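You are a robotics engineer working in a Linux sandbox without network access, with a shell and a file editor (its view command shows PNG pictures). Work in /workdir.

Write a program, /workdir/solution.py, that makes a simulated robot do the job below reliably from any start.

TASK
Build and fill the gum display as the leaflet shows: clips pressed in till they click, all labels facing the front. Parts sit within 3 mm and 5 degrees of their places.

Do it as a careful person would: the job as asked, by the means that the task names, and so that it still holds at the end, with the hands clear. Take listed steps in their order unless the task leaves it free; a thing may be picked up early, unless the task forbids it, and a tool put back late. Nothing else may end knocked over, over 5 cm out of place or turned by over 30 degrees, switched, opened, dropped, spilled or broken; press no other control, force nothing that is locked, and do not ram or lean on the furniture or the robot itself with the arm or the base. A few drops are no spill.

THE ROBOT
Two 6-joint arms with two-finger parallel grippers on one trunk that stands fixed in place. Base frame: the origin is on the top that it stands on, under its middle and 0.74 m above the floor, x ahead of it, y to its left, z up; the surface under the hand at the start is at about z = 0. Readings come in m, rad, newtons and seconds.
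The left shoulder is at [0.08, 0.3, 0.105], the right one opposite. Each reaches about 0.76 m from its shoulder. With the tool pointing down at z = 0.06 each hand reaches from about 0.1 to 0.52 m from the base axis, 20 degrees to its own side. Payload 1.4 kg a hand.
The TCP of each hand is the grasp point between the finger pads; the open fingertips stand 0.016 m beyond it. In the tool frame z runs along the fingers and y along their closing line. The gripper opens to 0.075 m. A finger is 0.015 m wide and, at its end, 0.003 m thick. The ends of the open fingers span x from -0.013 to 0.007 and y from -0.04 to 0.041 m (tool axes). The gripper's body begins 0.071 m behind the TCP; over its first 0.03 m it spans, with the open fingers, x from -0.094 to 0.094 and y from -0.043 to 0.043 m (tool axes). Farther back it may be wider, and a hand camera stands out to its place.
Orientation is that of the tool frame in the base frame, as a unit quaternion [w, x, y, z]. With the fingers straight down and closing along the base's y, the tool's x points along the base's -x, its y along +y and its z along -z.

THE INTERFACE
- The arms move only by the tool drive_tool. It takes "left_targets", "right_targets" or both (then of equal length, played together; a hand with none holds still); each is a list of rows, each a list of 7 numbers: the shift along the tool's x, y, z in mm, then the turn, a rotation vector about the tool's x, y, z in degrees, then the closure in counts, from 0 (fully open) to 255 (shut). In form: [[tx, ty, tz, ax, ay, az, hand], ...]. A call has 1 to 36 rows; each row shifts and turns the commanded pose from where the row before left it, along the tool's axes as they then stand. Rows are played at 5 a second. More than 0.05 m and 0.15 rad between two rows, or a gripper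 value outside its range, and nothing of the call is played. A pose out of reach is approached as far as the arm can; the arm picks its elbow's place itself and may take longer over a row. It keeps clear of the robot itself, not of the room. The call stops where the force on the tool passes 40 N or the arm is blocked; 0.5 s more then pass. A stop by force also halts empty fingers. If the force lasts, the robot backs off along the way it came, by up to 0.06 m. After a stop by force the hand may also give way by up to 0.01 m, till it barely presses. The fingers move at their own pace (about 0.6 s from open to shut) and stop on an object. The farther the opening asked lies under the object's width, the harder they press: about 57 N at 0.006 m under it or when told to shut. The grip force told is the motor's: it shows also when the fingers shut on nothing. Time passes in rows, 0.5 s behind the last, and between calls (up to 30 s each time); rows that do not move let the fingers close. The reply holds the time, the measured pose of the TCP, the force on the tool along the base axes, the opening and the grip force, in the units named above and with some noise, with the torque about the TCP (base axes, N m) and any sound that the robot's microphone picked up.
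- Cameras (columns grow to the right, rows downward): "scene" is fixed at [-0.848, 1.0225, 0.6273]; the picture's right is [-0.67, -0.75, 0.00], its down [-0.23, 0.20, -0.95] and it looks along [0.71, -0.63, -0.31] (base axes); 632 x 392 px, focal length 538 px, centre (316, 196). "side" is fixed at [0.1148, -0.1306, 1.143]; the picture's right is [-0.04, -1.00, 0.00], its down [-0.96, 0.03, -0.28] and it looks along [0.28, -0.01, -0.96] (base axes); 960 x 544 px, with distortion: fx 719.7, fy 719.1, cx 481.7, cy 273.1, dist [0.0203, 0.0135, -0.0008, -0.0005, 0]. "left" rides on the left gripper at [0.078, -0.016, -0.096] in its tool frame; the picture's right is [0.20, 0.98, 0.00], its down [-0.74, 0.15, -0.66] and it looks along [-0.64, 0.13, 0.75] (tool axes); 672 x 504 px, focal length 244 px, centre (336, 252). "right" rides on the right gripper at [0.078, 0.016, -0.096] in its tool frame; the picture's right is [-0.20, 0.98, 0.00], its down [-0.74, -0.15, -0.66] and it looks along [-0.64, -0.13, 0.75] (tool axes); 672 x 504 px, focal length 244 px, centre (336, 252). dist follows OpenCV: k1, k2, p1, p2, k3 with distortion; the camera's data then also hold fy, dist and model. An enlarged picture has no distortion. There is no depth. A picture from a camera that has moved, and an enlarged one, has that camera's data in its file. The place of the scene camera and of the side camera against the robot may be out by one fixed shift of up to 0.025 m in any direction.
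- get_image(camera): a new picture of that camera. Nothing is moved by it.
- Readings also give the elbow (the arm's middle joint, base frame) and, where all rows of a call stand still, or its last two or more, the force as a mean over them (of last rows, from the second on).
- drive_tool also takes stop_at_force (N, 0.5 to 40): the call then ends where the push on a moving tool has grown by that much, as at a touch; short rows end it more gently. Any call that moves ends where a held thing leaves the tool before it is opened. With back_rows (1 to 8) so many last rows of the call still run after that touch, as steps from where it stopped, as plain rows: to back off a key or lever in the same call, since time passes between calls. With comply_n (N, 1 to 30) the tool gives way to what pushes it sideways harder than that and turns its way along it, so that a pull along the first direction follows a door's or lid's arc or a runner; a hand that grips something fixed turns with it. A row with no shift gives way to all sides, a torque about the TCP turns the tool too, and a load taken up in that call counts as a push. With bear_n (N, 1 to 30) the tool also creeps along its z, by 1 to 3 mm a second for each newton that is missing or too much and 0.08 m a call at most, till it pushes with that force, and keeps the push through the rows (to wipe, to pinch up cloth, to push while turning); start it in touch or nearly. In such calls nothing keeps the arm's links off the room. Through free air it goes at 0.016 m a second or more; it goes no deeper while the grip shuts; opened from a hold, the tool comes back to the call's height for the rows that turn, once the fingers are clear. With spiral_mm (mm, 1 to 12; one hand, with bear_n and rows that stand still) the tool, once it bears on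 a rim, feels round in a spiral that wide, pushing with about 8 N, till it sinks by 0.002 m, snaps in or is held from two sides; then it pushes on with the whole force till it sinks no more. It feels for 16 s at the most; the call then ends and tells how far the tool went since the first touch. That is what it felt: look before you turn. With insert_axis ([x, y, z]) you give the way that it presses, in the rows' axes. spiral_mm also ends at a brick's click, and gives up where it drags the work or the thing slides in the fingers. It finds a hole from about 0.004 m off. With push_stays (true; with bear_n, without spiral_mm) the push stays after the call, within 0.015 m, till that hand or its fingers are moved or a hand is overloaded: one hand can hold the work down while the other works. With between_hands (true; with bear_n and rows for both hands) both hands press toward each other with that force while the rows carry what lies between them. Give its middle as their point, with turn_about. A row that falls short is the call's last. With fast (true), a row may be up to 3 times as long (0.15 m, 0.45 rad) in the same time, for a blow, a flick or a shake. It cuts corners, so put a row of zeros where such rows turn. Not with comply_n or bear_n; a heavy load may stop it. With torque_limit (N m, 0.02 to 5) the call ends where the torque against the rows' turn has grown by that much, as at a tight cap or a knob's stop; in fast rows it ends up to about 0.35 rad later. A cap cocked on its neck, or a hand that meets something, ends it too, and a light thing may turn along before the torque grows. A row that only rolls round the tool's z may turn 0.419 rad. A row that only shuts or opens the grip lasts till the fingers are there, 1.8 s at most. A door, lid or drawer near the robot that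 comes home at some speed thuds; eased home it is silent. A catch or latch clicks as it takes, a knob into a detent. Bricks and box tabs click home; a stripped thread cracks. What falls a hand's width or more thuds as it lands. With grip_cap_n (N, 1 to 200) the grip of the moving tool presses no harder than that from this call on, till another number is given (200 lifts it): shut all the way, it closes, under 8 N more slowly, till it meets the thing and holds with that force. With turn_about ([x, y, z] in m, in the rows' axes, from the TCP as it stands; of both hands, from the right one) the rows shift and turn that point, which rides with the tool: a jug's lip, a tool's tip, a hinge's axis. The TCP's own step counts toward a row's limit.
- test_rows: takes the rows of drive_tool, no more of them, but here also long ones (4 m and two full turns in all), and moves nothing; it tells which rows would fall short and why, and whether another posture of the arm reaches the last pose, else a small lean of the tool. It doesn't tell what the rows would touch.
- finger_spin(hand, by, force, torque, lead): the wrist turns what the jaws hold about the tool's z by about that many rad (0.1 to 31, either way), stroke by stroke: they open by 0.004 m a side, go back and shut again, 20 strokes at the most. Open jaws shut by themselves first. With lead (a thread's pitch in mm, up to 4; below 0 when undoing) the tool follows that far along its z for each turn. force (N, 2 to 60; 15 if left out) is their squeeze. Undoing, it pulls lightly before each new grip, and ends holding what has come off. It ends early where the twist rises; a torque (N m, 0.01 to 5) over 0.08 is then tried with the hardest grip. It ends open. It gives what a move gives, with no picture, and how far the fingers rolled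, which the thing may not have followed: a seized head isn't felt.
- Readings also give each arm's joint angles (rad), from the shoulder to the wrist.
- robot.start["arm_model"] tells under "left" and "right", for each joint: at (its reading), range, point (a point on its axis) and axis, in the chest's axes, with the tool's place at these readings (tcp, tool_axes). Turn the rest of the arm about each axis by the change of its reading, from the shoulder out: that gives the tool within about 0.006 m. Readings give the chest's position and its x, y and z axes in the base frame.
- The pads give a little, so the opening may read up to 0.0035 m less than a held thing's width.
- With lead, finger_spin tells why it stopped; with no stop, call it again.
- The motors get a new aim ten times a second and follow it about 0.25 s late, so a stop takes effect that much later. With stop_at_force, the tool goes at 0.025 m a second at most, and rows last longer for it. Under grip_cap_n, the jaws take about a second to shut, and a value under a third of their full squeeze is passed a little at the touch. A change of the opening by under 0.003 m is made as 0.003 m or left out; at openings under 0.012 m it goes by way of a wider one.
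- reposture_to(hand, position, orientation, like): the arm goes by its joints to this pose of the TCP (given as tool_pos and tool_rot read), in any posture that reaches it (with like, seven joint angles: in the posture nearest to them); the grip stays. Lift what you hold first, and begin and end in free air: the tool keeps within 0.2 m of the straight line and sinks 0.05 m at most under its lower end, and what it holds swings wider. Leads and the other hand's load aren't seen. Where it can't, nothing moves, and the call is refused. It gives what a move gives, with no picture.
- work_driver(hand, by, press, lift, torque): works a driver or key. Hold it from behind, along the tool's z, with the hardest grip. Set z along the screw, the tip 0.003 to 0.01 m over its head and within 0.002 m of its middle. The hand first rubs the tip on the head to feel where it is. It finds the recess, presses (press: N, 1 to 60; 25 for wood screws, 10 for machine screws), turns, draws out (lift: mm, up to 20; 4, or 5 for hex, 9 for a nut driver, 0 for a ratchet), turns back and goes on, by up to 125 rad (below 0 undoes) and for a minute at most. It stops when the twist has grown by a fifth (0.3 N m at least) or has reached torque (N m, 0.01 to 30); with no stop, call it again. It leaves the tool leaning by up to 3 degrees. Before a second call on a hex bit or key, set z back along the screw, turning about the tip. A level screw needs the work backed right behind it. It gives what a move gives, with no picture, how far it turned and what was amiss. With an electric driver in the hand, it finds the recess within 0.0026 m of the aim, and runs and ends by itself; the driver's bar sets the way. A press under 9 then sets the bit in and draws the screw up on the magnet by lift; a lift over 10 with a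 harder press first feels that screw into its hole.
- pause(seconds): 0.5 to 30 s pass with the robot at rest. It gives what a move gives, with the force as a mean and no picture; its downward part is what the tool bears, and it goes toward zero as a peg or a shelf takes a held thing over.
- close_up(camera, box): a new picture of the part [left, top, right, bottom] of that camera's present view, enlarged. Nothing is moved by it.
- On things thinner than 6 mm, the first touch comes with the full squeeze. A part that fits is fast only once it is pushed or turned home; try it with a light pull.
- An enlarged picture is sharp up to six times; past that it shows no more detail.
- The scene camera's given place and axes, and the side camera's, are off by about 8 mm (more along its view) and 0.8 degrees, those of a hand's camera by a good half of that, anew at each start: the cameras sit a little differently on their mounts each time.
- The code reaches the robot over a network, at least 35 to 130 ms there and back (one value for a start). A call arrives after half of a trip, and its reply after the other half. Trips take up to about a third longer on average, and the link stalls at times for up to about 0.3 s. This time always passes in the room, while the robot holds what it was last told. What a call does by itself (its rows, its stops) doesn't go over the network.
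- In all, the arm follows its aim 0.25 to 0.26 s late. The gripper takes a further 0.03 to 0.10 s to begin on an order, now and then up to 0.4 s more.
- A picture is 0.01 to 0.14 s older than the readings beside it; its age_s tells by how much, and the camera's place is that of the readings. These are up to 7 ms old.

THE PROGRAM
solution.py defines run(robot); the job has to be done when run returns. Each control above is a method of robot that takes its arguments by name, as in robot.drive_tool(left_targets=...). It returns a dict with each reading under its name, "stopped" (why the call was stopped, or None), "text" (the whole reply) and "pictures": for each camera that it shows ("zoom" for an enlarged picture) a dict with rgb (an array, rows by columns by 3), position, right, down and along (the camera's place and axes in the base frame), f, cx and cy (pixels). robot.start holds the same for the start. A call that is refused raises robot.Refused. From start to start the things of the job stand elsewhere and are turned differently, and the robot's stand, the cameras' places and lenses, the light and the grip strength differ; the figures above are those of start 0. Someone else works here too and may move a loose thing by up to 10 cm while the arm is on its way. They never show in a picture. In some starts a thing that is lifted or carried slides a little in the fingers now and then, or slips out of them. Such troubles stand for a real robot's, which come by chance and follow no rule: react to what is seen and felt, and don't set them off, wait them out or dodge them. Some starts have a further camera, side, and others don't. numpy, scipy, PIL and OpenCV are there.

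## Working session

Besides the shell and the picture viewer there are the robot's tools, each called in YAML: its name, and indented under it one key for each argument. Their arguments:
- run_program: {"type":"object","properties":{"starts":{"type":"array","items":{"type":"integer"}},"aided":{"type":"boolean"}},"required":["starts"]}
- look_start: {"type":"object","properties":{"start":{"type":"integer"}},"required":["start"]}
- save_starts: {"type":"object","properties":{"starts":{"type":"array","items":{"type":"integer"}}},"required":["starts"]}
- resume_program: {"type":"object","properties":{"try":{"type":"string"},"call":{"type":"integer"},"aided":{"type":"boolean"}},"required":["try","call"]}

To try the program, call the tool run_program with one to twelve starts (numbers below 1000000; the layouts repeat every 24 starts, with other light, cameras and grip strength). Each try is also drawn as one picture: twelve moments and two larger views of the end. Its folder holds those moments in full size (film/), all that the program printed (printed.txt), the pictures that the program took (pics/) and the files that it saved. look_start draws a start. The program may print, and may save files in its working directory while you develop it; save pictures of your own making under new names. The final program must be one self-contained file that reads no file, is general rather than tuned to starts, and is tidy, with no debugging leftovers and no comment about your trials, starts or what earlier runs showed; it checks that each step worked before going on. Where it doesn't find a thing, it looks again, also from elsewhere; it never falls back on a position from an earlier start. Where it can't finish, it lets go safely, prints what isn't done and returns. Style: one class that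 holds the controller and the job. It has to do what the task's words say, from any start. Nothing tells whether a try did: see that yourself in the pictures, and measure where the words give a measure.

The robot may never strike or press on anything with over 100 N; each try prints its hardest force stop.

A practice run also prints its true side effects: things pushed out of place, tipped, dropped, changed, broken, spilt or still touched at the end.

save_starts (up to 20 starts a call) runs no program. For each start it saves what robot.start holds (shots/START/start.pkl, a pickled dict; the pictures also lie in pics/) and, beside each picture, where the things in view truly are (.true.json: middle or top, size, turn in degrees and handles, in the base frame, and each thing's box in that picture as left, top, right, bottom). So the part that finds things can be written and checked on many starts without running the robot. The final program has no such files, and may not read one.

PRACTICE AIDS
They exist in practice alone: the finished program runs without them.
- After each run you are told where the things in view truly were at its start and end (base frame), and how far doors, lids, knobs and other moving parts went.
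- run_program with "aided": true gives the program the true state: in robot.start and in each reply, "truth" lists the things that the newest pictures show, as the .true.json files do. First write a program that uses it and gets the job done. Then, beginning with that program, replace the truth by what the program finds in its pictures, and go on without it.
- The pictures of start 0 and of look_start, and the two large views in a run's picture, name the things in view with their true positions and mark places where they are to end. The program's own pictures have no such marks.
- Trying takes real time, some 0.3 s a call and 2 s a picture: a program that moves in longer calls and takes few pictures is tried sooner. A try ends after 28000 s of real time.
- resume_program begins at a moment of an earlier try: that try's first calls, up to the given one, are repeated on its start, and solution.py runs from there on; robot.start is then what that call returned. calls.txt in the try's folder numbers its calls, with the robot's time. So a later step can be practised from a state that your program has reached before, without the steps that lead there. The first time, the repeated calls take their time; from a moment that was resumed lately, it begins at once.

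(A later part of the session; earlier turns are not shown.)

```bash
cd /workdir && cat src/f_grips.py src/h_plan.py src/e_space.py
```

```text
# ---------------------------------------------------------------- the kinds of things, and ways to hold them

def pinches(close, inward, tips, tilts, width, cost, seats=False, depth=0.0):
    """Tool poses in a part's frame that close along one axis and reach inward to the given points (mm)."""
    grips = []
    for tip, tilt, across in product(tips, tilts, (close, -close)):
        along = rot(close * tilt * DEG) @ inward
        corner = 0 if depth else 5.85 * abs(np.sin(tilt * DEG))
        T = pose(np.c_[np.cross(across, along), across, along], (tip - corner * inward) * MM)
        grips.append(Record(pose=T @ shift([0.85 * MM, 0, depth * MM - FINGER_TIP]), width=width * MM,
                            cost=cost + 0.5 * (tilt / 45) ** 2, seats=seats))
    return grips


def fan(limit, step=15):
    return np.arange(-limit, limit + 1, step)


def strip_grips(places, end):
    """By the blade, to seat a divider or the rail; by the flange of its foot, to lift one that lies."""
    grips = pinches(Y, -Z, [(0, 0, 9)], fan(50, 10), 2.6, 0, True)
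    grips += pinches(Y, -Z, [(x, 0, 9) for x in (-12, 12)], fan(50, 10), 2.6, 0.2, True)
    grips += pinches(Y, -Z, [(x, 0, 9) for x in (-end, end)], fan(60, 20), 2.6, 0.3)
    for side in (1, -1):
        grips += pinches(Z, -side * Y, [(x, side * 2, 2.4) for x in places], fan(45), FOOT_HEIGHT, 0.5)
    return grips


def ticket_grips():
    grips = pinches(Y, -Z, [(0, 0.9, 9)], fan(50, 10), 3.4, 0, True)
    grips += pinches(Y, -Z, [(x, 0.9, 14) for x in (-8, 8)], fan(50, 10), 3.4, 0.2, True)
    for side in (1, -1):
        grips += pinches(X, -side * Y, [(0, -3 * side, 4)], fan(45), 48, 0.3)
        grips += pinches(Z, -side * Y, [(x, 0.9 + side * 2.4, 2.4) for x in (-12, 12)], fan(45), FOOT_HEIGHT, 1.0)
        grips += pinches(Y, side * X, [(0, 0.9, 20)], fan(30), 3.4, 0.5)
    return grips


def pusher_grips():
    grips = pinches(Y, -Z, [(0, -10.8, 27)], fan(30, 10), 2.4, 0, True)
    grips += pinches(Y, -Z, [(0, -10.8, 38)], fan(60, 10), 2.4, 0.3, True, 10)
    for side in (1, -1):
        grips += pinches(X, -side * Y, [(0, -6 * side, 3)], fan(45), 30, 0.3)
        grips += pinches(Y, side * X, [(6 * side, -10.8, 42)], fan(30), 2.4, 0.5)
    return grips


def pot_grips():
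    return [grip for close in radial(np.arange(0, 180, 15) * DEG)
            for grip in pinches(close, -Z, [(0, 0, 68)], fan(105), 45, 0, True, 7)]


def sign_grips():
    grips = pinches(Y, -Z, [(x, 0, 143) for x in (-25, 0, 25)], fan(60), 3.8, 0, True, 10)
    for side in (1, -1):
        grips += pinches(Y, unit(side * X - Z), [(-70 * side, 0, 140)], fan(45), 3.8, 1.0, True, 10)
        grips += pinches(X, side * Y, [(x, 2 * side, 108) for x in POST_X], fan(45), 10, 1.0)
    return grips


def fitting(grips, shape):
    """The grips in which only the pads touch a shape, each with the way back that frees the fingers from it."""
    part, backs = [obstacle(np.eye(4), solid) for solid in shape.solids], np.arange(0, 0.09, 0.004)
    for grip in grips:
        shut, held = tool_balls(0), placed(grip.pose, tool_balls(grip.width + 2 * MM))
        free = clearance(apply(grip.pose @ shift(-np.outer(backs, Z)), shut[:, :3]), shut[:, 3], part)
        back = backs[free < 0.002].max(initial=0) + 0.022
        if back < 0.072 and clearance(held[:, :3], held[:, 3], part) > 0:
            yield Record(**vars(grip), back=shift(-back * Z))


def make_kind(name, shape, colour, grips=(), rests=None, twin=False, step=7.5):
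    """A kind of thing; a twin looks and serves the same when it is turned by half a turn."""
    stances, poses = [], []
    for rest in rests or rest_poses(shape):
        upright = rest[2, 2] > 0.99
        if upright or not twin or rest[2, 1] > 0.5:
            stances.append(rest)
            poses += list(turn(2, np.arange(0, 180 if twin and upright else 360, step) * DEG) @ rest)
    points = shape.edges[::len(shape.edges) // 90 + 1, :3]
    grips = list(fitting(grips, shape))
    return Record(name=name, shape=shape, colour=colour, grips=grips, stances=np.array(stances), rests=np.array(poses),
                  twins=turn(2, np.pi * np.arange(1 + twin)), points=points, stations=None,
                  sole=shape.corners[shape.corners[:, 2] < 0.1 * MM])


def make_kinds():
    def fixture(name, shape, colour):
        return make_kind(name, shape, colour, rests=[shift(-shape.centre * [1, 1, 0])], twin=True)

    leaflet, pot, ticket = leaflet_shape(), pot_shape(), ticket_shape()
    lying = turn(0, np.pi / 2, [0, pot.centre[2], POT_RADIUS * MM])
    kinds = [make_kind("leaflet", leaflet, "other", rests=[turn(2, np.pi) @ shift(-leaflet.centre * Y)], twin=True),
             fixture("carton", make_shape([slab(190, 130, 0, 100)], step=8), "brown"),
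             fixture("holder", make_shape([slab(170, 34, 0, 34)], step=5), "brown"),
             fixture("base", base_shape(), "grey"),
             make_kind("divider", divider_shape(), "white", strip_grips((-45, -25, 0, 25, 45), 40), twin=True),
             make_kind("rail", rail_shape(), "teal", strip_grips((-60, -30, 0, 30, 60), 50), twin=True),
             make_kind("pusher", pusher_shape(), "black", pusher_grips(), step=15),
             make_kind("sign", sign_shape(), "pale teal", sign_grips())]
    for flavour in LANE_X:
        kinds += [make_kind(flavour + " ticket", ticket, flavour, ticket_grips(), step=15),
                  make_kind(flavour + " pot", pot, flavour, pot_grips(), [np.eye(4), lying], True, 15)]
    return {kind.name: kind for kind in kinds}


def make_places(kinds):
    """Where each part goes on the base, in the leaflet's order; depth is how far it sinks into its hole."""
    def place(name, x, y, z=BASE_TOP - POCKET_DEPTH, depth=POCKET_DEPTH, yaw=0.0):
        return Record(kind=kinds[name], pose=turn(2, yaw, np.array([x, y, z]) * MM), depth=depth * MM,
                      clips=z < BASE_TOP, thing=None)

    places = [place("divider", x, DIVIDER_Y, yaw=np.pi / 2) for x in DIVIDER_X]
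    places += [place("pusher", x, PUSHER_Y) for x in LANE_X.values()]
    places += [place("rail", 0, RAIL_Y)]
    places += [place(flavour + " ticket", x, TICKET_Y) for flavour, x in LANE_X.items()]
    places += [place(flavour + " pot", x, y, BASE_TOP, 0) for y in POT_Y for flavour, x in LANE_X.items()]
    return places + [place("sign", 0, SOCKET_Y, BASE_TOP, SOCKET_TOP - BASE_TOP)]


def centre_of(thing):
    return apply(thing.pose, thing.kind.shape.centre)


def corners_of(thing):
    return apply(thing.pose, thing.kind.shape.corners)


# ---------------------------------------------------------------- choosing grips

LIFT = shift(0.035 * Z)
ENTRY = np.array([0, -0.008, 0.045])
PRESS_FORCES = (14, 20, 25, 29, 32, 33)
HANDOVER_COST = 2.0
SET_DOWN_COST = 3.0


def reach_costs(arm, *tools):
    """Costs that grow as the arm nears its limits in any of the given tool poses; infinite beyond them."""
    least = np.ones(tools[0].shape[:-2])
    for T in tools:
        left = least > 0.03
        least[left] = np.minimum(least[left], slack(inverse(arm.root, T[left]) - arm.errors[:6] * ERROR_SPREAD[:6]))
    return np.where(least > 0.03, 0.06 / least.clip(0.03), np.inf)


def make_stations(kind, arms, rng):
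    """Poses on the table and in the air at which a part can change grips, with what each grip costs there.

    The columns are the grips of the left hand, then those of the right hand.
    """
    is_pot, count = kind.name.endswith("pot"), len(kind.grips)
    balls = np.array([placed(grip.pose, tool_balls(grip.width + GRIP_PLAY)) for grip in kind.grips])
    stance = rng.integers(1 if is_pot else len(kind.stances), size=2500)
    table = turn(2, rng.uniform(0, 2 * np.pi, 2500), rng.uniform([0.12, -0.45, 0], [0.5, 0.45, 0], (2500, 3)))
    table = table @ kind.stances[stance]
    air = pose(Rotation.from_quat(rng.standard_normal((4000, 4))).as_matrix(),
               rng.uniform([0.2, -0.12, 0.09], [0.42, 0.12, 0.22], (4000, 3))) @ shift(-kind.shape.centre)
    table_costs, air_costs = (np.full((len(poses), 2 * count), np.inf, np.float32) for poses in (table, air))
    for k, (arm, (grip, hand)) in enumerate(product(arms, zip(kind.grips, balls))):
        usable = ((apply(kind.stances, hand[:, :3])[..., 2] - hand[:, 3]).min(1) > 0.001)[stance]
        if kind.name != "sign":
            tools = table[usable] @ grip.pose
            table_costs[usable, k] = reach_costs(arm, tools, LIFT @ tools, tools @ grip.back)
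        if not is_pot:
            tools = air @ grip.pose
            air_costs[:, k] = reach_costs(arm, tools, tools @ grip.back @ shift(-0.015 * Z))
            air_costs[:, k] += 2 * tools[:, 2, 3] + 2 * (tools[:, 2, 2] + 0.5).clip(0)

    ways = stacked(kind.grips, "pose")[:, :3, 2]
    pairs = np.full((2 * count, 2 * count), np.inf, np.float32)
    for k, left in enumerate(air_costs.T[:count]):
        both = (left[left < 9, None] + air_costs[left < 9, count:]).min(0, initial=np.inf)
        apart = np.flatnonzero((both < 9) & (ways @ ways[k] < 0.5))
        if len(apart):
            free = clearance(balls[apart, :, :3], balls[apart, :, 3], [], balls[k], 0.02)
            pairs[k, count + apart] = pairs[count + apart, k] = both[apart] + crowding(free - 0.003) + HANDOVER_COST
    return Record(table=table, table_costs=table_costs, air=air, air_costs=air_costs, pair_costs=pairs)


def crowding(free):
    return np.where(free > 0.001, 0.008 / free.clip(0.001), np.inf)


def cheapest_chain(start, finish, holding, table, pairs):
    """The cheapest way from a first grip to a last, as (grip, table station or None) steps, and its cost."""
    to_go, choices = finish + holding, []
    for _ in range(3):
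        resting, passing = table + to_go, pairs + to_go
        putting = table + resting.min(1)[:, None] + SET_DOWN_COST
        options = np.array([finish, passing.min(1), putting.min(0)])
        choices.append((options.argmin(0), passing.argmin(1), putting.argmin(0), resting.argmin(1)))
        to_go = options.min(0) + holding
    grip, steps = np.argmin(start + to_go), []
    for option, taker, station, picker in choices[::-1]:
        if option[grip] == 0:
            break
        steps.append((grip, station[grip] if option[grip] == 2 else None))
        grip = picker[station[grip]] if option[grip] == 2 else taker[grip]
    return steps + [(grip, None)], np.min(start + to_go)


# ---------------------------------------------------------------- free space

def obstacle(T, corners):
    """The box, or the cylinder if they are many, that holds these corners at pose T."""
    if len(corners) == 8:
        own = pose(unit(corners[[4, 2, 1]] - corners[0]).T)
        T, corners = T @ own, apply(inv(own), corners)
    low, high = corners.min(0), corners.max(0)
    half = (high - low) / 2
    radius = half[0] * (len(corners) > 60)
    centre, extent = apply(T, low + half), abs(T[:3, :3]) @ half
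    return Record(axes=T[:3, :3], centre=centre, half=half - [radius, radius, 0], radius=radius,
                  low=centre - extent, high=centre + extent)


def obstacles_of(things):
    return [obstacle(thing.pose, solid) for thing in things for solid in thing.kind.shape.solids]


def clearance(points, radii, obstacles, balls=None, enough=0.03):
    """For each set of spheres, its least distance to the obstacles and to further spheres."""
    flat, radii = points.reshape(-1, 3), np.broadcast_to(radii, points.shape[:-1]).ravel()
    least = np.full(len(flat), enough)
    low, high = flat.T - (radii + enough), flat.T + (radii + enough)
    lowest, highest = low.min(1, initial=9), high.max(1, initial=-9)

    def within(a, b):
        if (a > highest).any() or (b < lowest).any():
            return []
        near = np.flatnonzero((low[2] < b[2]) & (low[1] < b[1]) & (high[1] > a[1]))
        return near[(low[0, near] < b[0]) & (high[0, near] > a[0])]

    for thing in obstacles:
        near = within(thing.low, thing.high)
        if len(near):
            x, y, z = (abs((flat[near] - thing.centre) @ thing.axes) - thing.half).T
            out = np.hypot(x.clip(0), y.clip(0)) + np.maximum(x, y).clip(max=0) - thing.radius
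            out = np.hypot(out.clip(0), z.clip(0)) + np.maximum(out, z).clip(max=0)
            least[near] = np.minimum(least[near], out - radii[near])
    for group in np.array_split(balls, len(balls) // 12 + 1) if balls is not None else ():
        near = within((group[:, :3] - group[:, 3:]).min(0), (group[:, :3] + group[:, 3:]).max(0))
        if len(near):
            least[near] = np.minimum(least[near], (cdist(flat[near], group[:, :3]) - group[:, 3]).min(1) - radii[near])
    return least.reshape(points.shape[:-1]).min(-1)


def chain(a, b, radius, count):
    return np.c_[np.linspace(a, b, count), np.full(count, radius)] * MM


def finger_balls():
    rows, sections = [], np.array(FINGER_SECTIONS)[::-1].T
    for z in (14.2, 10.5, 6, 1, -5, -12, -20, -30, -41, -53):
        x0, x1, inner, outer = (np.interp(z, sections[0], column) for column in sections[1:5])
        r = (outer - inner) / 2
        count = round((x0 - x1 - 1.5 * r) / max(4.5, 1.9 * r)) + 1
        rows.append(chain([x0 - 0.8 * r, inner + r, z], [x1 + 0.8 * r, inner + r, z], r, count))
    return np.concatenate(rows)


FINGER_BALLS = finger_balls()
HAND_BALLS = np.concatenate([chain([-2, y, -75], [-85, y, -75], 17, 5) for y in (-33, -11, 11, 33)]
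                            + [chain([87, -15, -106], [87, 15, -106], 21, 3), chain([60, 0, -114], [0, 0, -120], 20, 3),
                               chain([-78, 0, -100], [-44, 0, -110], 26, 2), chain([-44, 0, -112], [-44, 0, -140], 36, 2)])
LINK_BALLS = (chain([0, 0, 140], [0, 0, 264], 50, 3), chain([30, 0, 50], [245, 0, 60], 46, 6),
              chain([-25, 0, -74], [25, 0, -74], 44, 2))
ROBOT_SOLIDS = [(turn(1, -12 * DEG, -0.01 * X), lathe([(30, 0), (30, 900)]) * MM),
                (shift(-0.02 * X), lathe([(54, 0), (54, 80)]) * MM)]
ROBOT_SOLIDS += [(shift(arm_root(hand)[:3, 3] * [1, 1, 0]), solid * MM) for hand in SIDE
                 for solid in (slab(76, 204, 0, 22), lathe([(50, 0), (50, 140)]))]
FIXTURES = [obstacle(*solid) for solid in ROBOT_SOLIDS]
JOINT_LEVERS = np.array([0.45, 0.45, 0.4, 0.26, 0.2, 0.13])
ROOM = 0.022
GRIP_PLAY = 0.018
RELEASE_PLAY = 0.011


def tool_balls(opening, load=()):
    """Spheres (x, y, z, radius) that stand for the gripper and the points of its load."""
    finger = FINGER_BALLS + [0, opening / 2, 0, 0]
    return np.r_[finger, finger * [1, -1, 1, 1], HAND_BALLS, np.c_[np.reshape(load, (-1, 3)), np.zeros(len(load))]]


def placed(T, balls):
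    return np.c_[apply(T, balls[:, :3]), balls[:, 3]]


def arm_balls(root, q, tool):
    return np.concatenate([placed(T, balls) for T, balls in zip(links(root, q), (*LINK_BALLS, tool))])


def arm_solids(arm, readings, opening):
    """Convex solids round the upper arm, the forearm, the wrist and the gripper."""
    ball, frames = unit(block(*[(-1, 0, 1)] * 3)), links(arm.root, true_joints(arm.errors, readings))
    solids = [np.concatenate([b[:3] + b[3] * ball for b in balls] + [0.04 * ball]) for balls in LINK_BALLS]
    return [*map(apply, frames, solids), *(apply(frames[3], solid) for solid in gripper_solids(opening))]


def room(space, q):
    """The free distance round an arm in each of these postures."""
    groups = (*LINK_BALLS, space.tool)
    frames = links(space.root, q)
    points = np.concatenate([apply(T, balls[:, :3]) for T, balls in zip(frames, groups)], 1)
    radii = np.concatenate(groups)[:, 3]
    free = np.minimum(clearance(points, radii, space.obstacles, space.other), (points[..., 2] - radii).min(1) - space.floor)
    outer = space.tool[norm(space.tool[:, :3] + WRIST_TO_TCP) > 0.11][::3]
    for T, balls in zip(frames, LINK_BALLS[:2]):
        local, axis = apply(inv(T) @ frames[3], outer[:, :3]) - balls[0, :3], balls[-1, :3] - balls[0, :3]
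        apart = norm(local - (local @ axis / dot(axis, axis)).clip(0, 1)[..., None] * axis)
        free = np.minimum(free, 2 * ((apart - outer[:, 3]).min(1) - balls[0, 3]))
    return free


def stride(a, b):
    return norm((a - b) * JOINT_LEVERS)


def raised(space, q, height):
    """The posture with the TCP that much higher, tilted where the joints' limits ask for it."""
    goal, weights = shift(height * Z) @ forward(space.root, q), np.repeat([1, 0.04], 3)
    free = np.ones(6)
    for _ in range(8):
        J = jacobian(space.root, q) * weights[:, None] * free
        q = q + np.linalg.solve(J.T @ J + 2e-4 * np.eye(6), J.T @ (gap(goal, forward(space.root, q)) * weights)).clip(-0.3, 0.3)
        free = free * ((q > space.low) & (q < space.high))
        q = q.clip(space.low, space.high)
    return q


def find_path(space, start, goal, rng, growth=0.15):
    """Postures between which the arm can go straight in joint space, or None."""
    ends = room(space, np.array([start, goal])) - 2 * MM

    def passable(a, b):
        q = np.linspace(a, b, int(stride(a, b) / 0.012) + 2)
        wanted = np.minimum(ends[0] + growth * stride(q, start), ends[1] + growth * stride(q, goal)).clip(max=ROOM)
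        return all((room(space, q[k::3]) >= wanted[k::3]).all() for k in range(min(3, len(q))))

    if passable(start, goal):
        return [start, goal]
    trees = [[[start]], [[goal]]]
    for tree, height in product(trees, (0.03, 0.03, 0.04, 0.05, 0.07, 0.08)):
        above_it = raised(space, tree[-1][-1], height)
        if passable(tree[-1][-1], above_it):
            tree.append(tree[-1] + [above_it])
    pairs = sorted(product(*trees), key=lambda pair: len(pair[0]) ** 2 + len(pair[1]) ** 2)
    path = next((a + b[::-1] for a, b in pairs if passable(a[-1], b[-1])), None)
    for attempt in range(0 if path else 500):
        tree, other = trees[attempt % 2], trees[1 - attempt % 2]
        aim = (start + rng.random() * (goal - start) + rng.normal([0, -0.3, -0.1, 0, 0, 0], 0.6)).clip(space.low, space.high)
        branch = min(tree, key=lambda b: stride(b[-1], aim) * rng.uniform(1, 1.5))
        step = branch[-1] + (aim - branch[-1]) * min(1, rng.uniform(0.02, 0.2) / stride(aim, branch[-1]))
        if passable(branch[-1], step):
            tree.append(branch + [step])
            twin = min(other, key=lambda b: stride(b[-1], step) * rng.uniform(1, 1.5))
            if passable(step, twin[-1]):
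                path = (tree[-1] + twin[::-1])[::-1 if attempt % 2 else 1]
                break
    if not path:
        return find_path(space, start, goal, rng, growth / 4) if growth > 0.02 else None
    for _ in range(16):
        i, j = np.sort(rng.integers(len(path) - 1, size=2))
        a, b = (path[k] + rng.random() * (path[k + 1] - path[k]) for k in (i, j))
        if i < j and passable(a, b):
            path = path[:i + 1] + [a, b] + path[j + 1:]
    return path


def paced(path, step=0.045):
    """Postures along a path, one for each row of a drive."""
    q = np.concatenate([np.linspace(a, b, int(stride(a, b) / 0.002) + 2) for a, b in zip(path, path[1:])])
    T = forward(np.eye(4), q)
    moves = gap(T[1:], T[:-1])
    effort = np.max([norm(moves[:, :3]) / step, norm(moves[:, 3:]) / 0.14, abs(np.diff(q, axis=0)).max(1) / 0.2], 0)
    spent = np.r_[0, np.cumsum(effort)]
    marks = np.linspace(0, spent[-1], int(spent[-1]) + 2)[1:]
    return np.stack([np.interp(marks, spent, joint) for joint in q.T], 1)


def viewpoints(arm, target, distances, rng, count=3000):
    """Random postures in which the hand's camera sees a point from above, beyond the fingertips."""
    bearing = np.arctan2(*(target - arm.root[:3, 3])[1::-1])
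    pitch, lean, roll, across, down, distance = rng.uniform([-1.7, -1.1, -2, -0.6, -0.6, distances[0]],
                                                            [0.2, 1.1, 2, 0.6, -0.3, distances[1]], (count, 6)).T
    T = turn(2, bearing) @ turn(1, pitch) @ turn(0, lean) @ POINT_DOWN @ turn(2, roll)
    seen = unit(np.c_[across, down, np.ones(count)]) * distance[:, None]
    T[:, :3, 3] = target - (T @ arm.mount @ shift(seen))[:, :3, 3]
    steepness = ((T @ arm.mount)[:, 2, 3] - target[2]) / distance
    q = inverse(arm.root, T)
    keep = (slack(read_joints(arm.errors, q)) > 0.08) & (steepness > 0.6)
    return q[keep], steepness[keep]
```

```bash
cd /workdir && cat src/a_geo.py src/b_shapes.py
```

```text
"""Builds and fills the gum display with two arms, guided by the hand cameras."""

from itertools import product
from types import SimpleNamespace as Record

import cv2
import numpy as np
from scipy.spatial import ConvexHull
from scipy.spatial.distance import cdist
from scipy.spatial.transform import Rotation

MM = 1e-3
DEG = np.pi / 180
X, Y, Z = np.eye(3)


# ---------------------------------------------------------------- poses

def rot(vector):
    """Rotation matrices of rotation vectors, for any leading shape."""
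    vector = np.asarray(vector, float)
    return Rotation.from_rotvec(vector.reshape(-1, 3)).as_matrix().reshape(vector.shape + (3,))


def rotvec(R):
    return Rotation.from_matrix(R.reshape(-1, 3, 3)).as_rotvec().reshape(R.shape[:-1])


def pose(R=np.eye(3), p=(0, 0, 0)):
    R, p = np.asarray(R), np.asarray(p)
    T = np.zeros(np.broadcast_shapes(R.shape[:-2], p.shape[:-1]) + (4, 4))
    T[..., :3, :3], T[..., :3, 3], T[..., 3, 3] = R, p, 1
    return T


def shift(p):
    return pose(p=p)


def turn(axis, angle, p=(0, 0, 0)):
    """Poses at p that are turned about the coordinate axis with this number."""
    angle = np.asarray(angle, float)
    i, j = (axis + 1) % 3, (axis + 2) % 3
    R = np.zeros(angle.shape + (3, 3))
    R[..., axis, axis] = 1
    R[..., i, i] = R[..., j, j] = np.cos(angle)
    R[..., j, i] = np.sin(angle)
    R[..., i, j] = -R[..., j, i]
    return pose(R, p)


def inv(T):
    R = np.swapaxes(T[..., :3, :3], -1, -2)
    return pose(R, -(R @ T[..., :3, 3:])[..., 0])


def apply(T, points):
    """Points carried by one pose, or by each of many."""
    if T.ndim == 2:
        return np.asarray(points) @ T[:3, :3].T + T[:3, 3]
    return points @ np.swapaxes(T[..., :3, :3], -1, -2) + T[..., None, :3, 3]


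def norm(v):
    return np.linalg.norm(v, axis=-1)


def unit(v):
    return v / np.maximum(norm(v), 1e-12)[..., None]


def dot(a, b):
    return (a * b).sum(-1)


def stacked(records, name):
    return np.array([getattr(record, name) for record in records])


def gap(A, B, point=(0, 0, 0)):
    """Shift of a body's point and the body's turn that lead from pose B to pose A."""
    moved = ((A - B) @ np.append(point, 1))[..., :3]
    return np.concatenate([moved, rotvec(A[..., :3, :3] @ np.swapaxes(B[..., :3, :3], -1, -2))], -1)


def nudge(T, step, point=(0, 0, 0)):
    """The inverse of gap: pose T, turned about its point and shifted."""
    centre = apply(T, point)
    return pose(rot(step[..., 3:]), centre + step[..., :3]) @ shift(-centre) @ T


def turned(covariance, axes):
    return np.kron(np.eye(2), axes) @ covariance @ np.kron(np.eye(2), axes.T)


def spread(shifts, turns, axes=np.eye(3)):
    """Covariance of a pose from its deviations (mm, degrees) along the given axes."""
    return turned(np.diag(np.r_[np.ones(3) * shifts * MM, np.ones(3) * turns * DEG] ** 2), axes)


def carried(covariance, offset):
    """The covariance of a pose about a point that lies this far from the one it was given for."""
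    lever = np.eye(6)
    lever[:3, 3:] = np.cross(np.eye(3), offset).T
    return lever @ covariance @ lever.T


def blend(expected, seen, centre):
    """Weighs two estimates of a pose; where they are far apart, the thing has moved and the second one counts."""
    step = gap(seen.pose, expected.pose, centre)
    surprise = step @ np.linalg.solve(expected.covariance + seen.covariance, step) / 14
    prior = expected.covariance * np.clip(surprise, 1, 4) ** 2
    gain = prior @ np.linalg.inv(prior + seen.covariance)
    return Record(pose=nudge(expected.pose, gain @ step, centre), covariance=prior - gain @ prior, moved=surprise > 1)


# ---------------------------------------------------------------- the arms

SIDE = {"left": 1.0, "right": -1.0}
OTHER = {"left": "right", "right": "left"}
UPPER_ARM = 0.264
FOREARM = np.array([0.245, 0, 0.06])
WRIST_LINK = 0.074
SHOULDER_OUT = 0.02
WRIST_TO_TCP = np.array([0.044, 0, 0.1663])
JOINT_LOW = np.array([-2.5, -1.53, 0.3, -1.535, -1.535, -2.059])
JOINT_HIGH = np.array([2.5, 2.05, 3.05, 1.535, 1.535, 2.059])
JOINT_STIFFNESS = np.array([80.0, 80, 80, 10, 10, 10])
FULL_OPENING = 0.075
FINGER_TIP = 0.0157
POINT_DOWN = turn(1, np.pi)


def arm_root(hand):
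    """The pose of an arm's first joint, as the readings have it."""
    return shift([0.06, 0.3 * SIDE[hand], 0.105])


def links(root, q):
    """Frames of the upper arm, the forearm, the wrist link and the tool."""
    upper = root @ turn(2, q[..., 0]) @ turn(1, q[..., 1], SHOULDER_OUT * X)
    fore = upper @ turn(1, q[..., 2] - np.pi / 2, UPPER_ARM * Z)
    wrist = fore @ turn(1, q[..., 3] - np.pi / 2, FOREARM)
    tool = wrist @ turn(0, -q[..., 4], -WRIST_LINK * Z) @ POINT_DOWN @ turn(2, q[..., 5])
    return upper, fore, wrist, tool @ shift(WRIST_TO_TCP)


def forward(root, q):
    return links(root, q)[3]


def inverse(root, T):
    """Joint angles, elbow up, of tool poses; NaN where the arm is too short."""
    T = inv(root) @ T
    R = T[..., :3, :3]
    wrist = T[..., :3, 3] - R @ WRIST_TO_TCP
    yaw = np.arctan2(wrist[..., 1], wrist[..., 0])
    c, s = np.cos(yaw)[..., None], np.sin(yaw)[..., None]
    ahead, across = c * R[..., 0, :] + s * R[..., 1, :], c * R[..., 1, :] - s * R[..., 0, :]
    pitch = np.arctan2(-ahead[..., 2], -R[..., 2, 2])
    out = np.hypot(wrist[..., 0], wrist[..., 1]) - SHOULDER_OUT + WRIST_LINK * np.sin(pitch)
    up = wrist[..., 2] + WRIST_LINK * np.cos(pitch)
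    fore = norm(FOREARM)
    cosine = (out ** 2 + up ** 2 - UPPER_ARM ** 2 - fore ** 2) / (2 * UPPER_ARM * fore)
    bend = np.arccos(np.where(abs(cosine) <= 1, cosine, np.nan))
    shoulder = np.arctan2(out, up) - np.arctan2(fore * np.sin(bend), UPPER_ARM + fore * cosine)
    elbow = bend + np.arctan2(FOREARM[2], FOREARM[0])
    return np.stack([yaw, shoulder, elbow, pitch + np.pi - shoulder - elbow,
                     -np.arcsin(across[..., 2].clip(-1, 1)),
                     np.arctan2(across[..., 0], across[..., 1])], -1)


def slack(q):
    """How far the joints are from their nearest limit; negative where out of reach."""
    return np.nan_to_num(np.minimum(q - JOINT_LOW, JOINT_HIGH - q).min(-1), nan=-1.0)


def jacobian(root, q, point=(0, 0, 0)):
    return gap(forward(root, q + 1e-5 * np.eye(6)), forward(root, q), point).T / 1e-5


def lean_per_newton(root, q, point):
    """How far the soft joints' aim must lie beyond a posture to press a point of the tool down with 1 N."""
    rise = (forward(root, q[..., None, :] + 1e-5 * np.eye(6)) - forward(root, q[..., None, :]))[..., 2, :] / 1e-5
    return -(dot(rise[..., :3], point[..., None, :]) + rise[..., 3]) / JOINT_STIFFNESS


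def weight_torques(q):
    """Rough torques (N m) of the arm's own weight at its joints."""
    fore, pitch = q[..., 1] + q[..., 2] - np.pi / 2, q[..., 1:4].sum(-1) - np.pi
    torques = np.zeros(q.shape)
    torques[..., 4] = -0.5 * np.cos(pitch) * np.sin(q[..., 4])
    torques[..., 3] = 0.2 * np.cos(pitch) - (0.95 + 0.5 * np.cos(q[..., 4])) * np.sin(pitch)
    torques[..., 2] = torques[..., 3] + 4.5 * np.cos(fore) + 1.3 * np.sin(fore)
    torques[..., 1] = torques[..., 2] + 7.6 * np.sin(q[..., 1])
    return torques


def nominal_mount(hand):
    """Pose of a hand's camera in its tool frame, as the readings have it."""
    side = SIDE[hand]
    along = unit(np.array([-0.643, 0.1325 * side, 0.7544]))
    right = unit(np.cross(along, Z))
    return pose(np.c_[right, np.cross(along, right), along], [0.078, -0.016 * side, -0.096])


# ---------------------------------------------------------------- shapes (built in mm)

def block(xs, ys, zs):
    return np.array(list(product(xs, ys, zs)), float)


def slab(length, width, low, high, x=0.0, y=0.0):
    return block((x - length / 2, x + length / 2), (y - width / 2, y + width / 2), (low, high))


FOOT_HEIGHT = 4.8


def foot(length, width, chamfer=1.2):
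    return np.r_[slab(length, width, chamfer, FOOT_HEIGHT), slab(length - 2 * chamfer, width - 2 * chamfer, 0, 0)[::2]]


def lathe(profile, sides=36):
    angles = np.arange(sides) * 2 * np.pi / sides
    return np.array([[r * np.cos(a), r * np.sin(a), z] for r, z in profile for a in angles])


def edge_samples(a, b, normals, spans, outward, kind, step, lift=(0, 0, 0)):
    """Rows of: point, tangent, two face normals, two face spans, outward, probe point, kind."""
    a, b = np.asarray(a, float), np.asarray(b, float)
    count = max(1, round(norm(b - a) / step))
    points = a + np.outer((np.arange(count) + 0.5) / count, b - a)
    fixed = np.r_[unit(b - a), np.ravel(normals), np.ravel(spans) * MM, unit(np.asarray(outward, float))]
    return np.c_[points * MM, np.tile(fixed, (count, 1)), (points + lift) * MM, np.full(count, kind)]


PLAIN, TINTED, BORDER, FLOOR = range(4)


def solid_edges(vertices, kind, step):
    """Edge samples of a convex solid."""
    hull = ConvexHull(vertices)
    rows = []
    for i, (corners, neighbours) in enumerate(zip(hull.simplices, hull.neighbors)):
        for k, j in enumerate(neighbours):
            faces = hull.equations[[i, j]]
            a, b = vertices[np.delete(corners, k)]
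            if j < i or faces[0, :3] @ faces[1, :3] > 0.9999 or norm(b - a) < 0.7 * step:
                continue
            along, spans = unit(b - a), []
            for face in faces:
                reach = vertices[abs(vertices @ face[:3] + face[3]) < 0.05] - a
                reach -= np.outer(reach @ along, along)
                spans.append(reach[norm(reach).argmax()])
            rows.append(edge_samples(a, b, faces[:, :3], spans, faces[:, :3].sum(0), kind, step))
    return rows


def print_edge(a, b, normal, outward, step=3):
    """Edge samples of the border of a printed patch."""
    wide = 20 * np.asarray(outward, float)
    return edge_samples(a, b, [normal, normal], [wide, wide], outward, BORDER, step, 0.5 * normal)


def hole_edges(x, y, length, width, top, depth, floor=True):
    rows = []
    for normal, along, reach, half in ((X, Y, length, width), (Y, X, width, length)):
        for wall in (normal, -normal):
            middle = np.array([x, y, top]) - wall * reach / 2
            a, b = middle - along * (half / 2 - 1), middle + along * (half / 2 - 1)
            down = -depth * Z
            rows.append(edge_samples(a, b, [Z, wall], [-20 * wall, down], -wall, BORDER, 4))
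            if floor:
                rows.append(edge_samples(a + down, b + down, [Z, wall], [10 * wall, -down], wall,
                                         FLOOR, 4, 3 * wall - down))
    return rows


def half_spaces(vertices):
    return np.unique(ConvexHull(vertices).equations.round(6), axis=0) * [1, 1, 1, MM]


def make_shape(tinted, plain=(), marks=(), step=3):
    """A union of convex solids; the tinted ones have the colour that the thing is known by."""
    solids = [*tinted, *plain]
    rows = list(marks)
    for k, solid in enumerate(solids):
        rows += solid_edges(solid, TINTED if k < len(tinted) else PLAIN, step)
    corners = np.concatenate(solids) * MM
    centre = (corners.min(0) + corners.max(0)) / 2
    return Record(edges=np.concatenate(rows), hulls=[half_spaces(s) for s in solids],
                  solids=[s * MM for s in solids], tinted=len(tinted), corners=corners, centre=centre,
                  radius=norm(corners - centre).max())


BASE_TOP = 14.0
POCKET_DEPTH = 4.7
SOCKET_TOP = 38.0
SOCKET_Y = 92.0
POST_X = (-66.0, 66.0)
LANE_X = {"mint": -66.0, "strawberry": 0.0, "lemon": 66.0}
DIVIDER_X = (-99.0, -33.0, 33.0, 99.0)
DIVIDER_Y, PUSHER_Y, RAIL_Y, TICKET_Y = 10.0, 59.0, -62.0, -90.0
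POT_Y = (19.75, -30.75)
POT_RADIUS = 23.2
LABEL_Z = (24.0, 55.2)
LABEL_HALF_ANGLE = 65.3 * DEG


def base_shape():
    pockets = [(x, DIVIDER_Y, 14, 120) for x in DIVIDER_X] + [(0, RAIL_Y, 212, 14)]
    pockets += [(x, *rest) for x in LANE_X.values() for rest in ((PUSHER_Y, 30, 24), (TICKET_Y, 48, 14))]
    marks = [row for x, y, length, width in pockets
             for row in hole_edges(x, y, length + 1.1, width + 1.1, BASE_TOP, POCKET_DEPTH)]
    marks += [row for x in POST_X for row in hole_edges(x, SOCKET_Y, 10.8, 10.8, SOCKET_TOP, 20, False)]
    sockets = [slab(18.8, 18.8, BASE_TOP, SOCKET_TOP, x, SOCKET_Y) for x in POST_X]
    return make_shape([slab(236, 212, 0, BASE_TOP), *sockets], marks=marks, step=4)


def divider_shape():
    radius = 7.8
    blade = np.array([[side * (60 - radius + radius * np.cos(a)), y, 40 - radius + radius * np.sin(a)]
                      for side in (-1, 1) for y in (-1.3, 1.3) for a in np.linspace(0, np.pi / 2, 5)])
    return make_shape([foot(120, 14), np.r_[blade, block((-60, 60), (-1.3, 1.3), [FOOT_HEIGHT])]])


def rail_shape():
    return make_shape([foot(212, 14), slab(212, 2.5, FOOT_HEIGHT, 26)])


def ticket_shape():
    return make_shape([foot(48, 14), slab(47.7, 3.4, FOOT_HEIGHT, 31, 0, 0.9)], step=2)


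def pusher_shape():
    coil = lathe([(8, -7), (8, 7)], 16)[:, [2, 0, 1]] + 13 * Z
    return make_shape([foot(30, 24), slab(29.7, 2.4, FOOT_HEIGHT, 58, 0, -10.8)], [coil], step=2)


def radial(angle):
    """Level directions at these angles from the front."""
    return np.stack([np.sin(angle), -np.cos(angle), 0 * angle], -1)


def pot_shape():
    marks, across = [], np.linspace(-1, 1, 15)
    for middle in (0, np.pi):
        out = radial(middle + across * LABEL_HALF_ANGLE)
        low = POT_RADIUS * out + np.outer(LABEL_Z[0] + 2 * np.sin(np.pi * across), Z)
        high = POT_RADIUS * out + LABEL_Z[1] * Z
        marks += [print_edge(low[k], high[k], out[k], across[k] * np.cross(Z, out[k]), 1.5) for k in (0, -1)]
        marks += [print_edge(line[k], line[k + 1], unit(out[k] + out[k + 1]), way)
                  for k in range(14) for line, way in ((low, -Z), (high, Z))]
    lid = lathe([(22.5, 59.7), (22.5, 75.3), (22.3, 75.8), (21.8, 76)])
    body = lathe([(20.2, 0), (21.7, 0.4), (22.8, 1.5), (POT_RADIUS, 3), (POT_RADIUS, 55.7), (22, 59.7)])
    return make_shape([lid], [body], marks)


def sign_shape():
    posts = [slab(10, 10, 0, 112, x) for x in POST_X]
    xs = np.linspace(-95, 95, 41)
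    wave = np.c_[xs, np.full(41, -2.0), 123.2 - 3.3 * np.sin(xs * 2 * np.pi / 95)]
    marks = [print_edge(a, b, -Y, -Z) for a, b in zip(wave, wave[1:])]
    return make_shape([slab(190, 0.4, 112, 170, 0, -1.8)], [slab(190, 3.6, 112, 170, 0, 0.2), *posts], marks)


def leaflet_shape():
    board = apply(turn(0, 55 * DEG, 3 * Z), block((-210, 210), (0, 297), (-3, 0)))
    return make_shape([board, block((-210, 210), (0, 150), (0, 3))], step=10)


FINGER_SECTIONS = ((15.7, 5.0, -6.7, 0, 2.85, 2.0), (-11.8, 6.4, -27.7, 0, 6.6, 5.0),
                   (-31.7, 6.2, -47.2, 1.8, 15.0, 12.0), (-51, 7.4, -92, 3.4, 27, 20), (-62, 7.5, -95, 3.6, 27, 20))


def finger_solids(opening, count=4):
    """Both fingers from their sections: z, the two ends in x, the inner face, the outer at each end."""
    solids = []
    for side in (1, -1):
        rings = [np.array([[x0, inner, z], [x1, inner, z], [x0, y0, z], [x1, y1, z]]) + Y * opening / MM / 2
                 for z, x0, x1, inner, y0, y1 in FINGER_SECTIONS[:count + 1]]
        solids += [np.r_[a, b] * [1, side, 1] for a, b in zip(rings, rings[1:])]
    return solids


def fingers_shape(opening):
    shape = make_shape(finger_solids(opening, 2), step=1)
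    height, slope = shape.edges[:, 2], shape.edges[:, 5]
    shape.edges, shape.centre = shape.edges[(height > -0.03) & ((abs(slope) > 0.1) | (height > 0))], np.zeros(3)
    return shape


def gripper_solids(opening):
    reach = max(44, opening / MM / 2 + 28)
    solids = [*finger_solids(opening), block((8, -95), (-reach, reach), (-62, -71)),
              block((8, -95), (-44, 44), (-71, -88)), block((-15, -73), (-29, 29), (-88, -200))]
    return [solid * MM for solid in solids]


def rest_poses(shape):
    """The ways in which a shape can lie on the table, with its centre over the origin."""
    weight = np.average([solid.mean(0) for solid in shape.solids], 0, [ConvexHull(s).volume for s in shape.solids])
    planes, poses = half_spaces(shape.corners / MM), []
    for plane in planes:
        normal = plane[:3]
        beneath = weight - normal * (normal @ weight + plane[3])
        along = unit(X - normal * normal[0]) if abs(normal[0]) < 0.9 else Z
        R = np.array([along, np.cross(along, normal), -normal])
        ring = beneath + 2.5 * MM * np.r_[R[:2], -R[:2]]
        if (ring @ planes[:, :3].T + planes[:, 3]).max() < 1e-6:
            poses.append(pose(R, [*-(R @ shape.centre)[:2], -plane[3]]))
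    return poses
```

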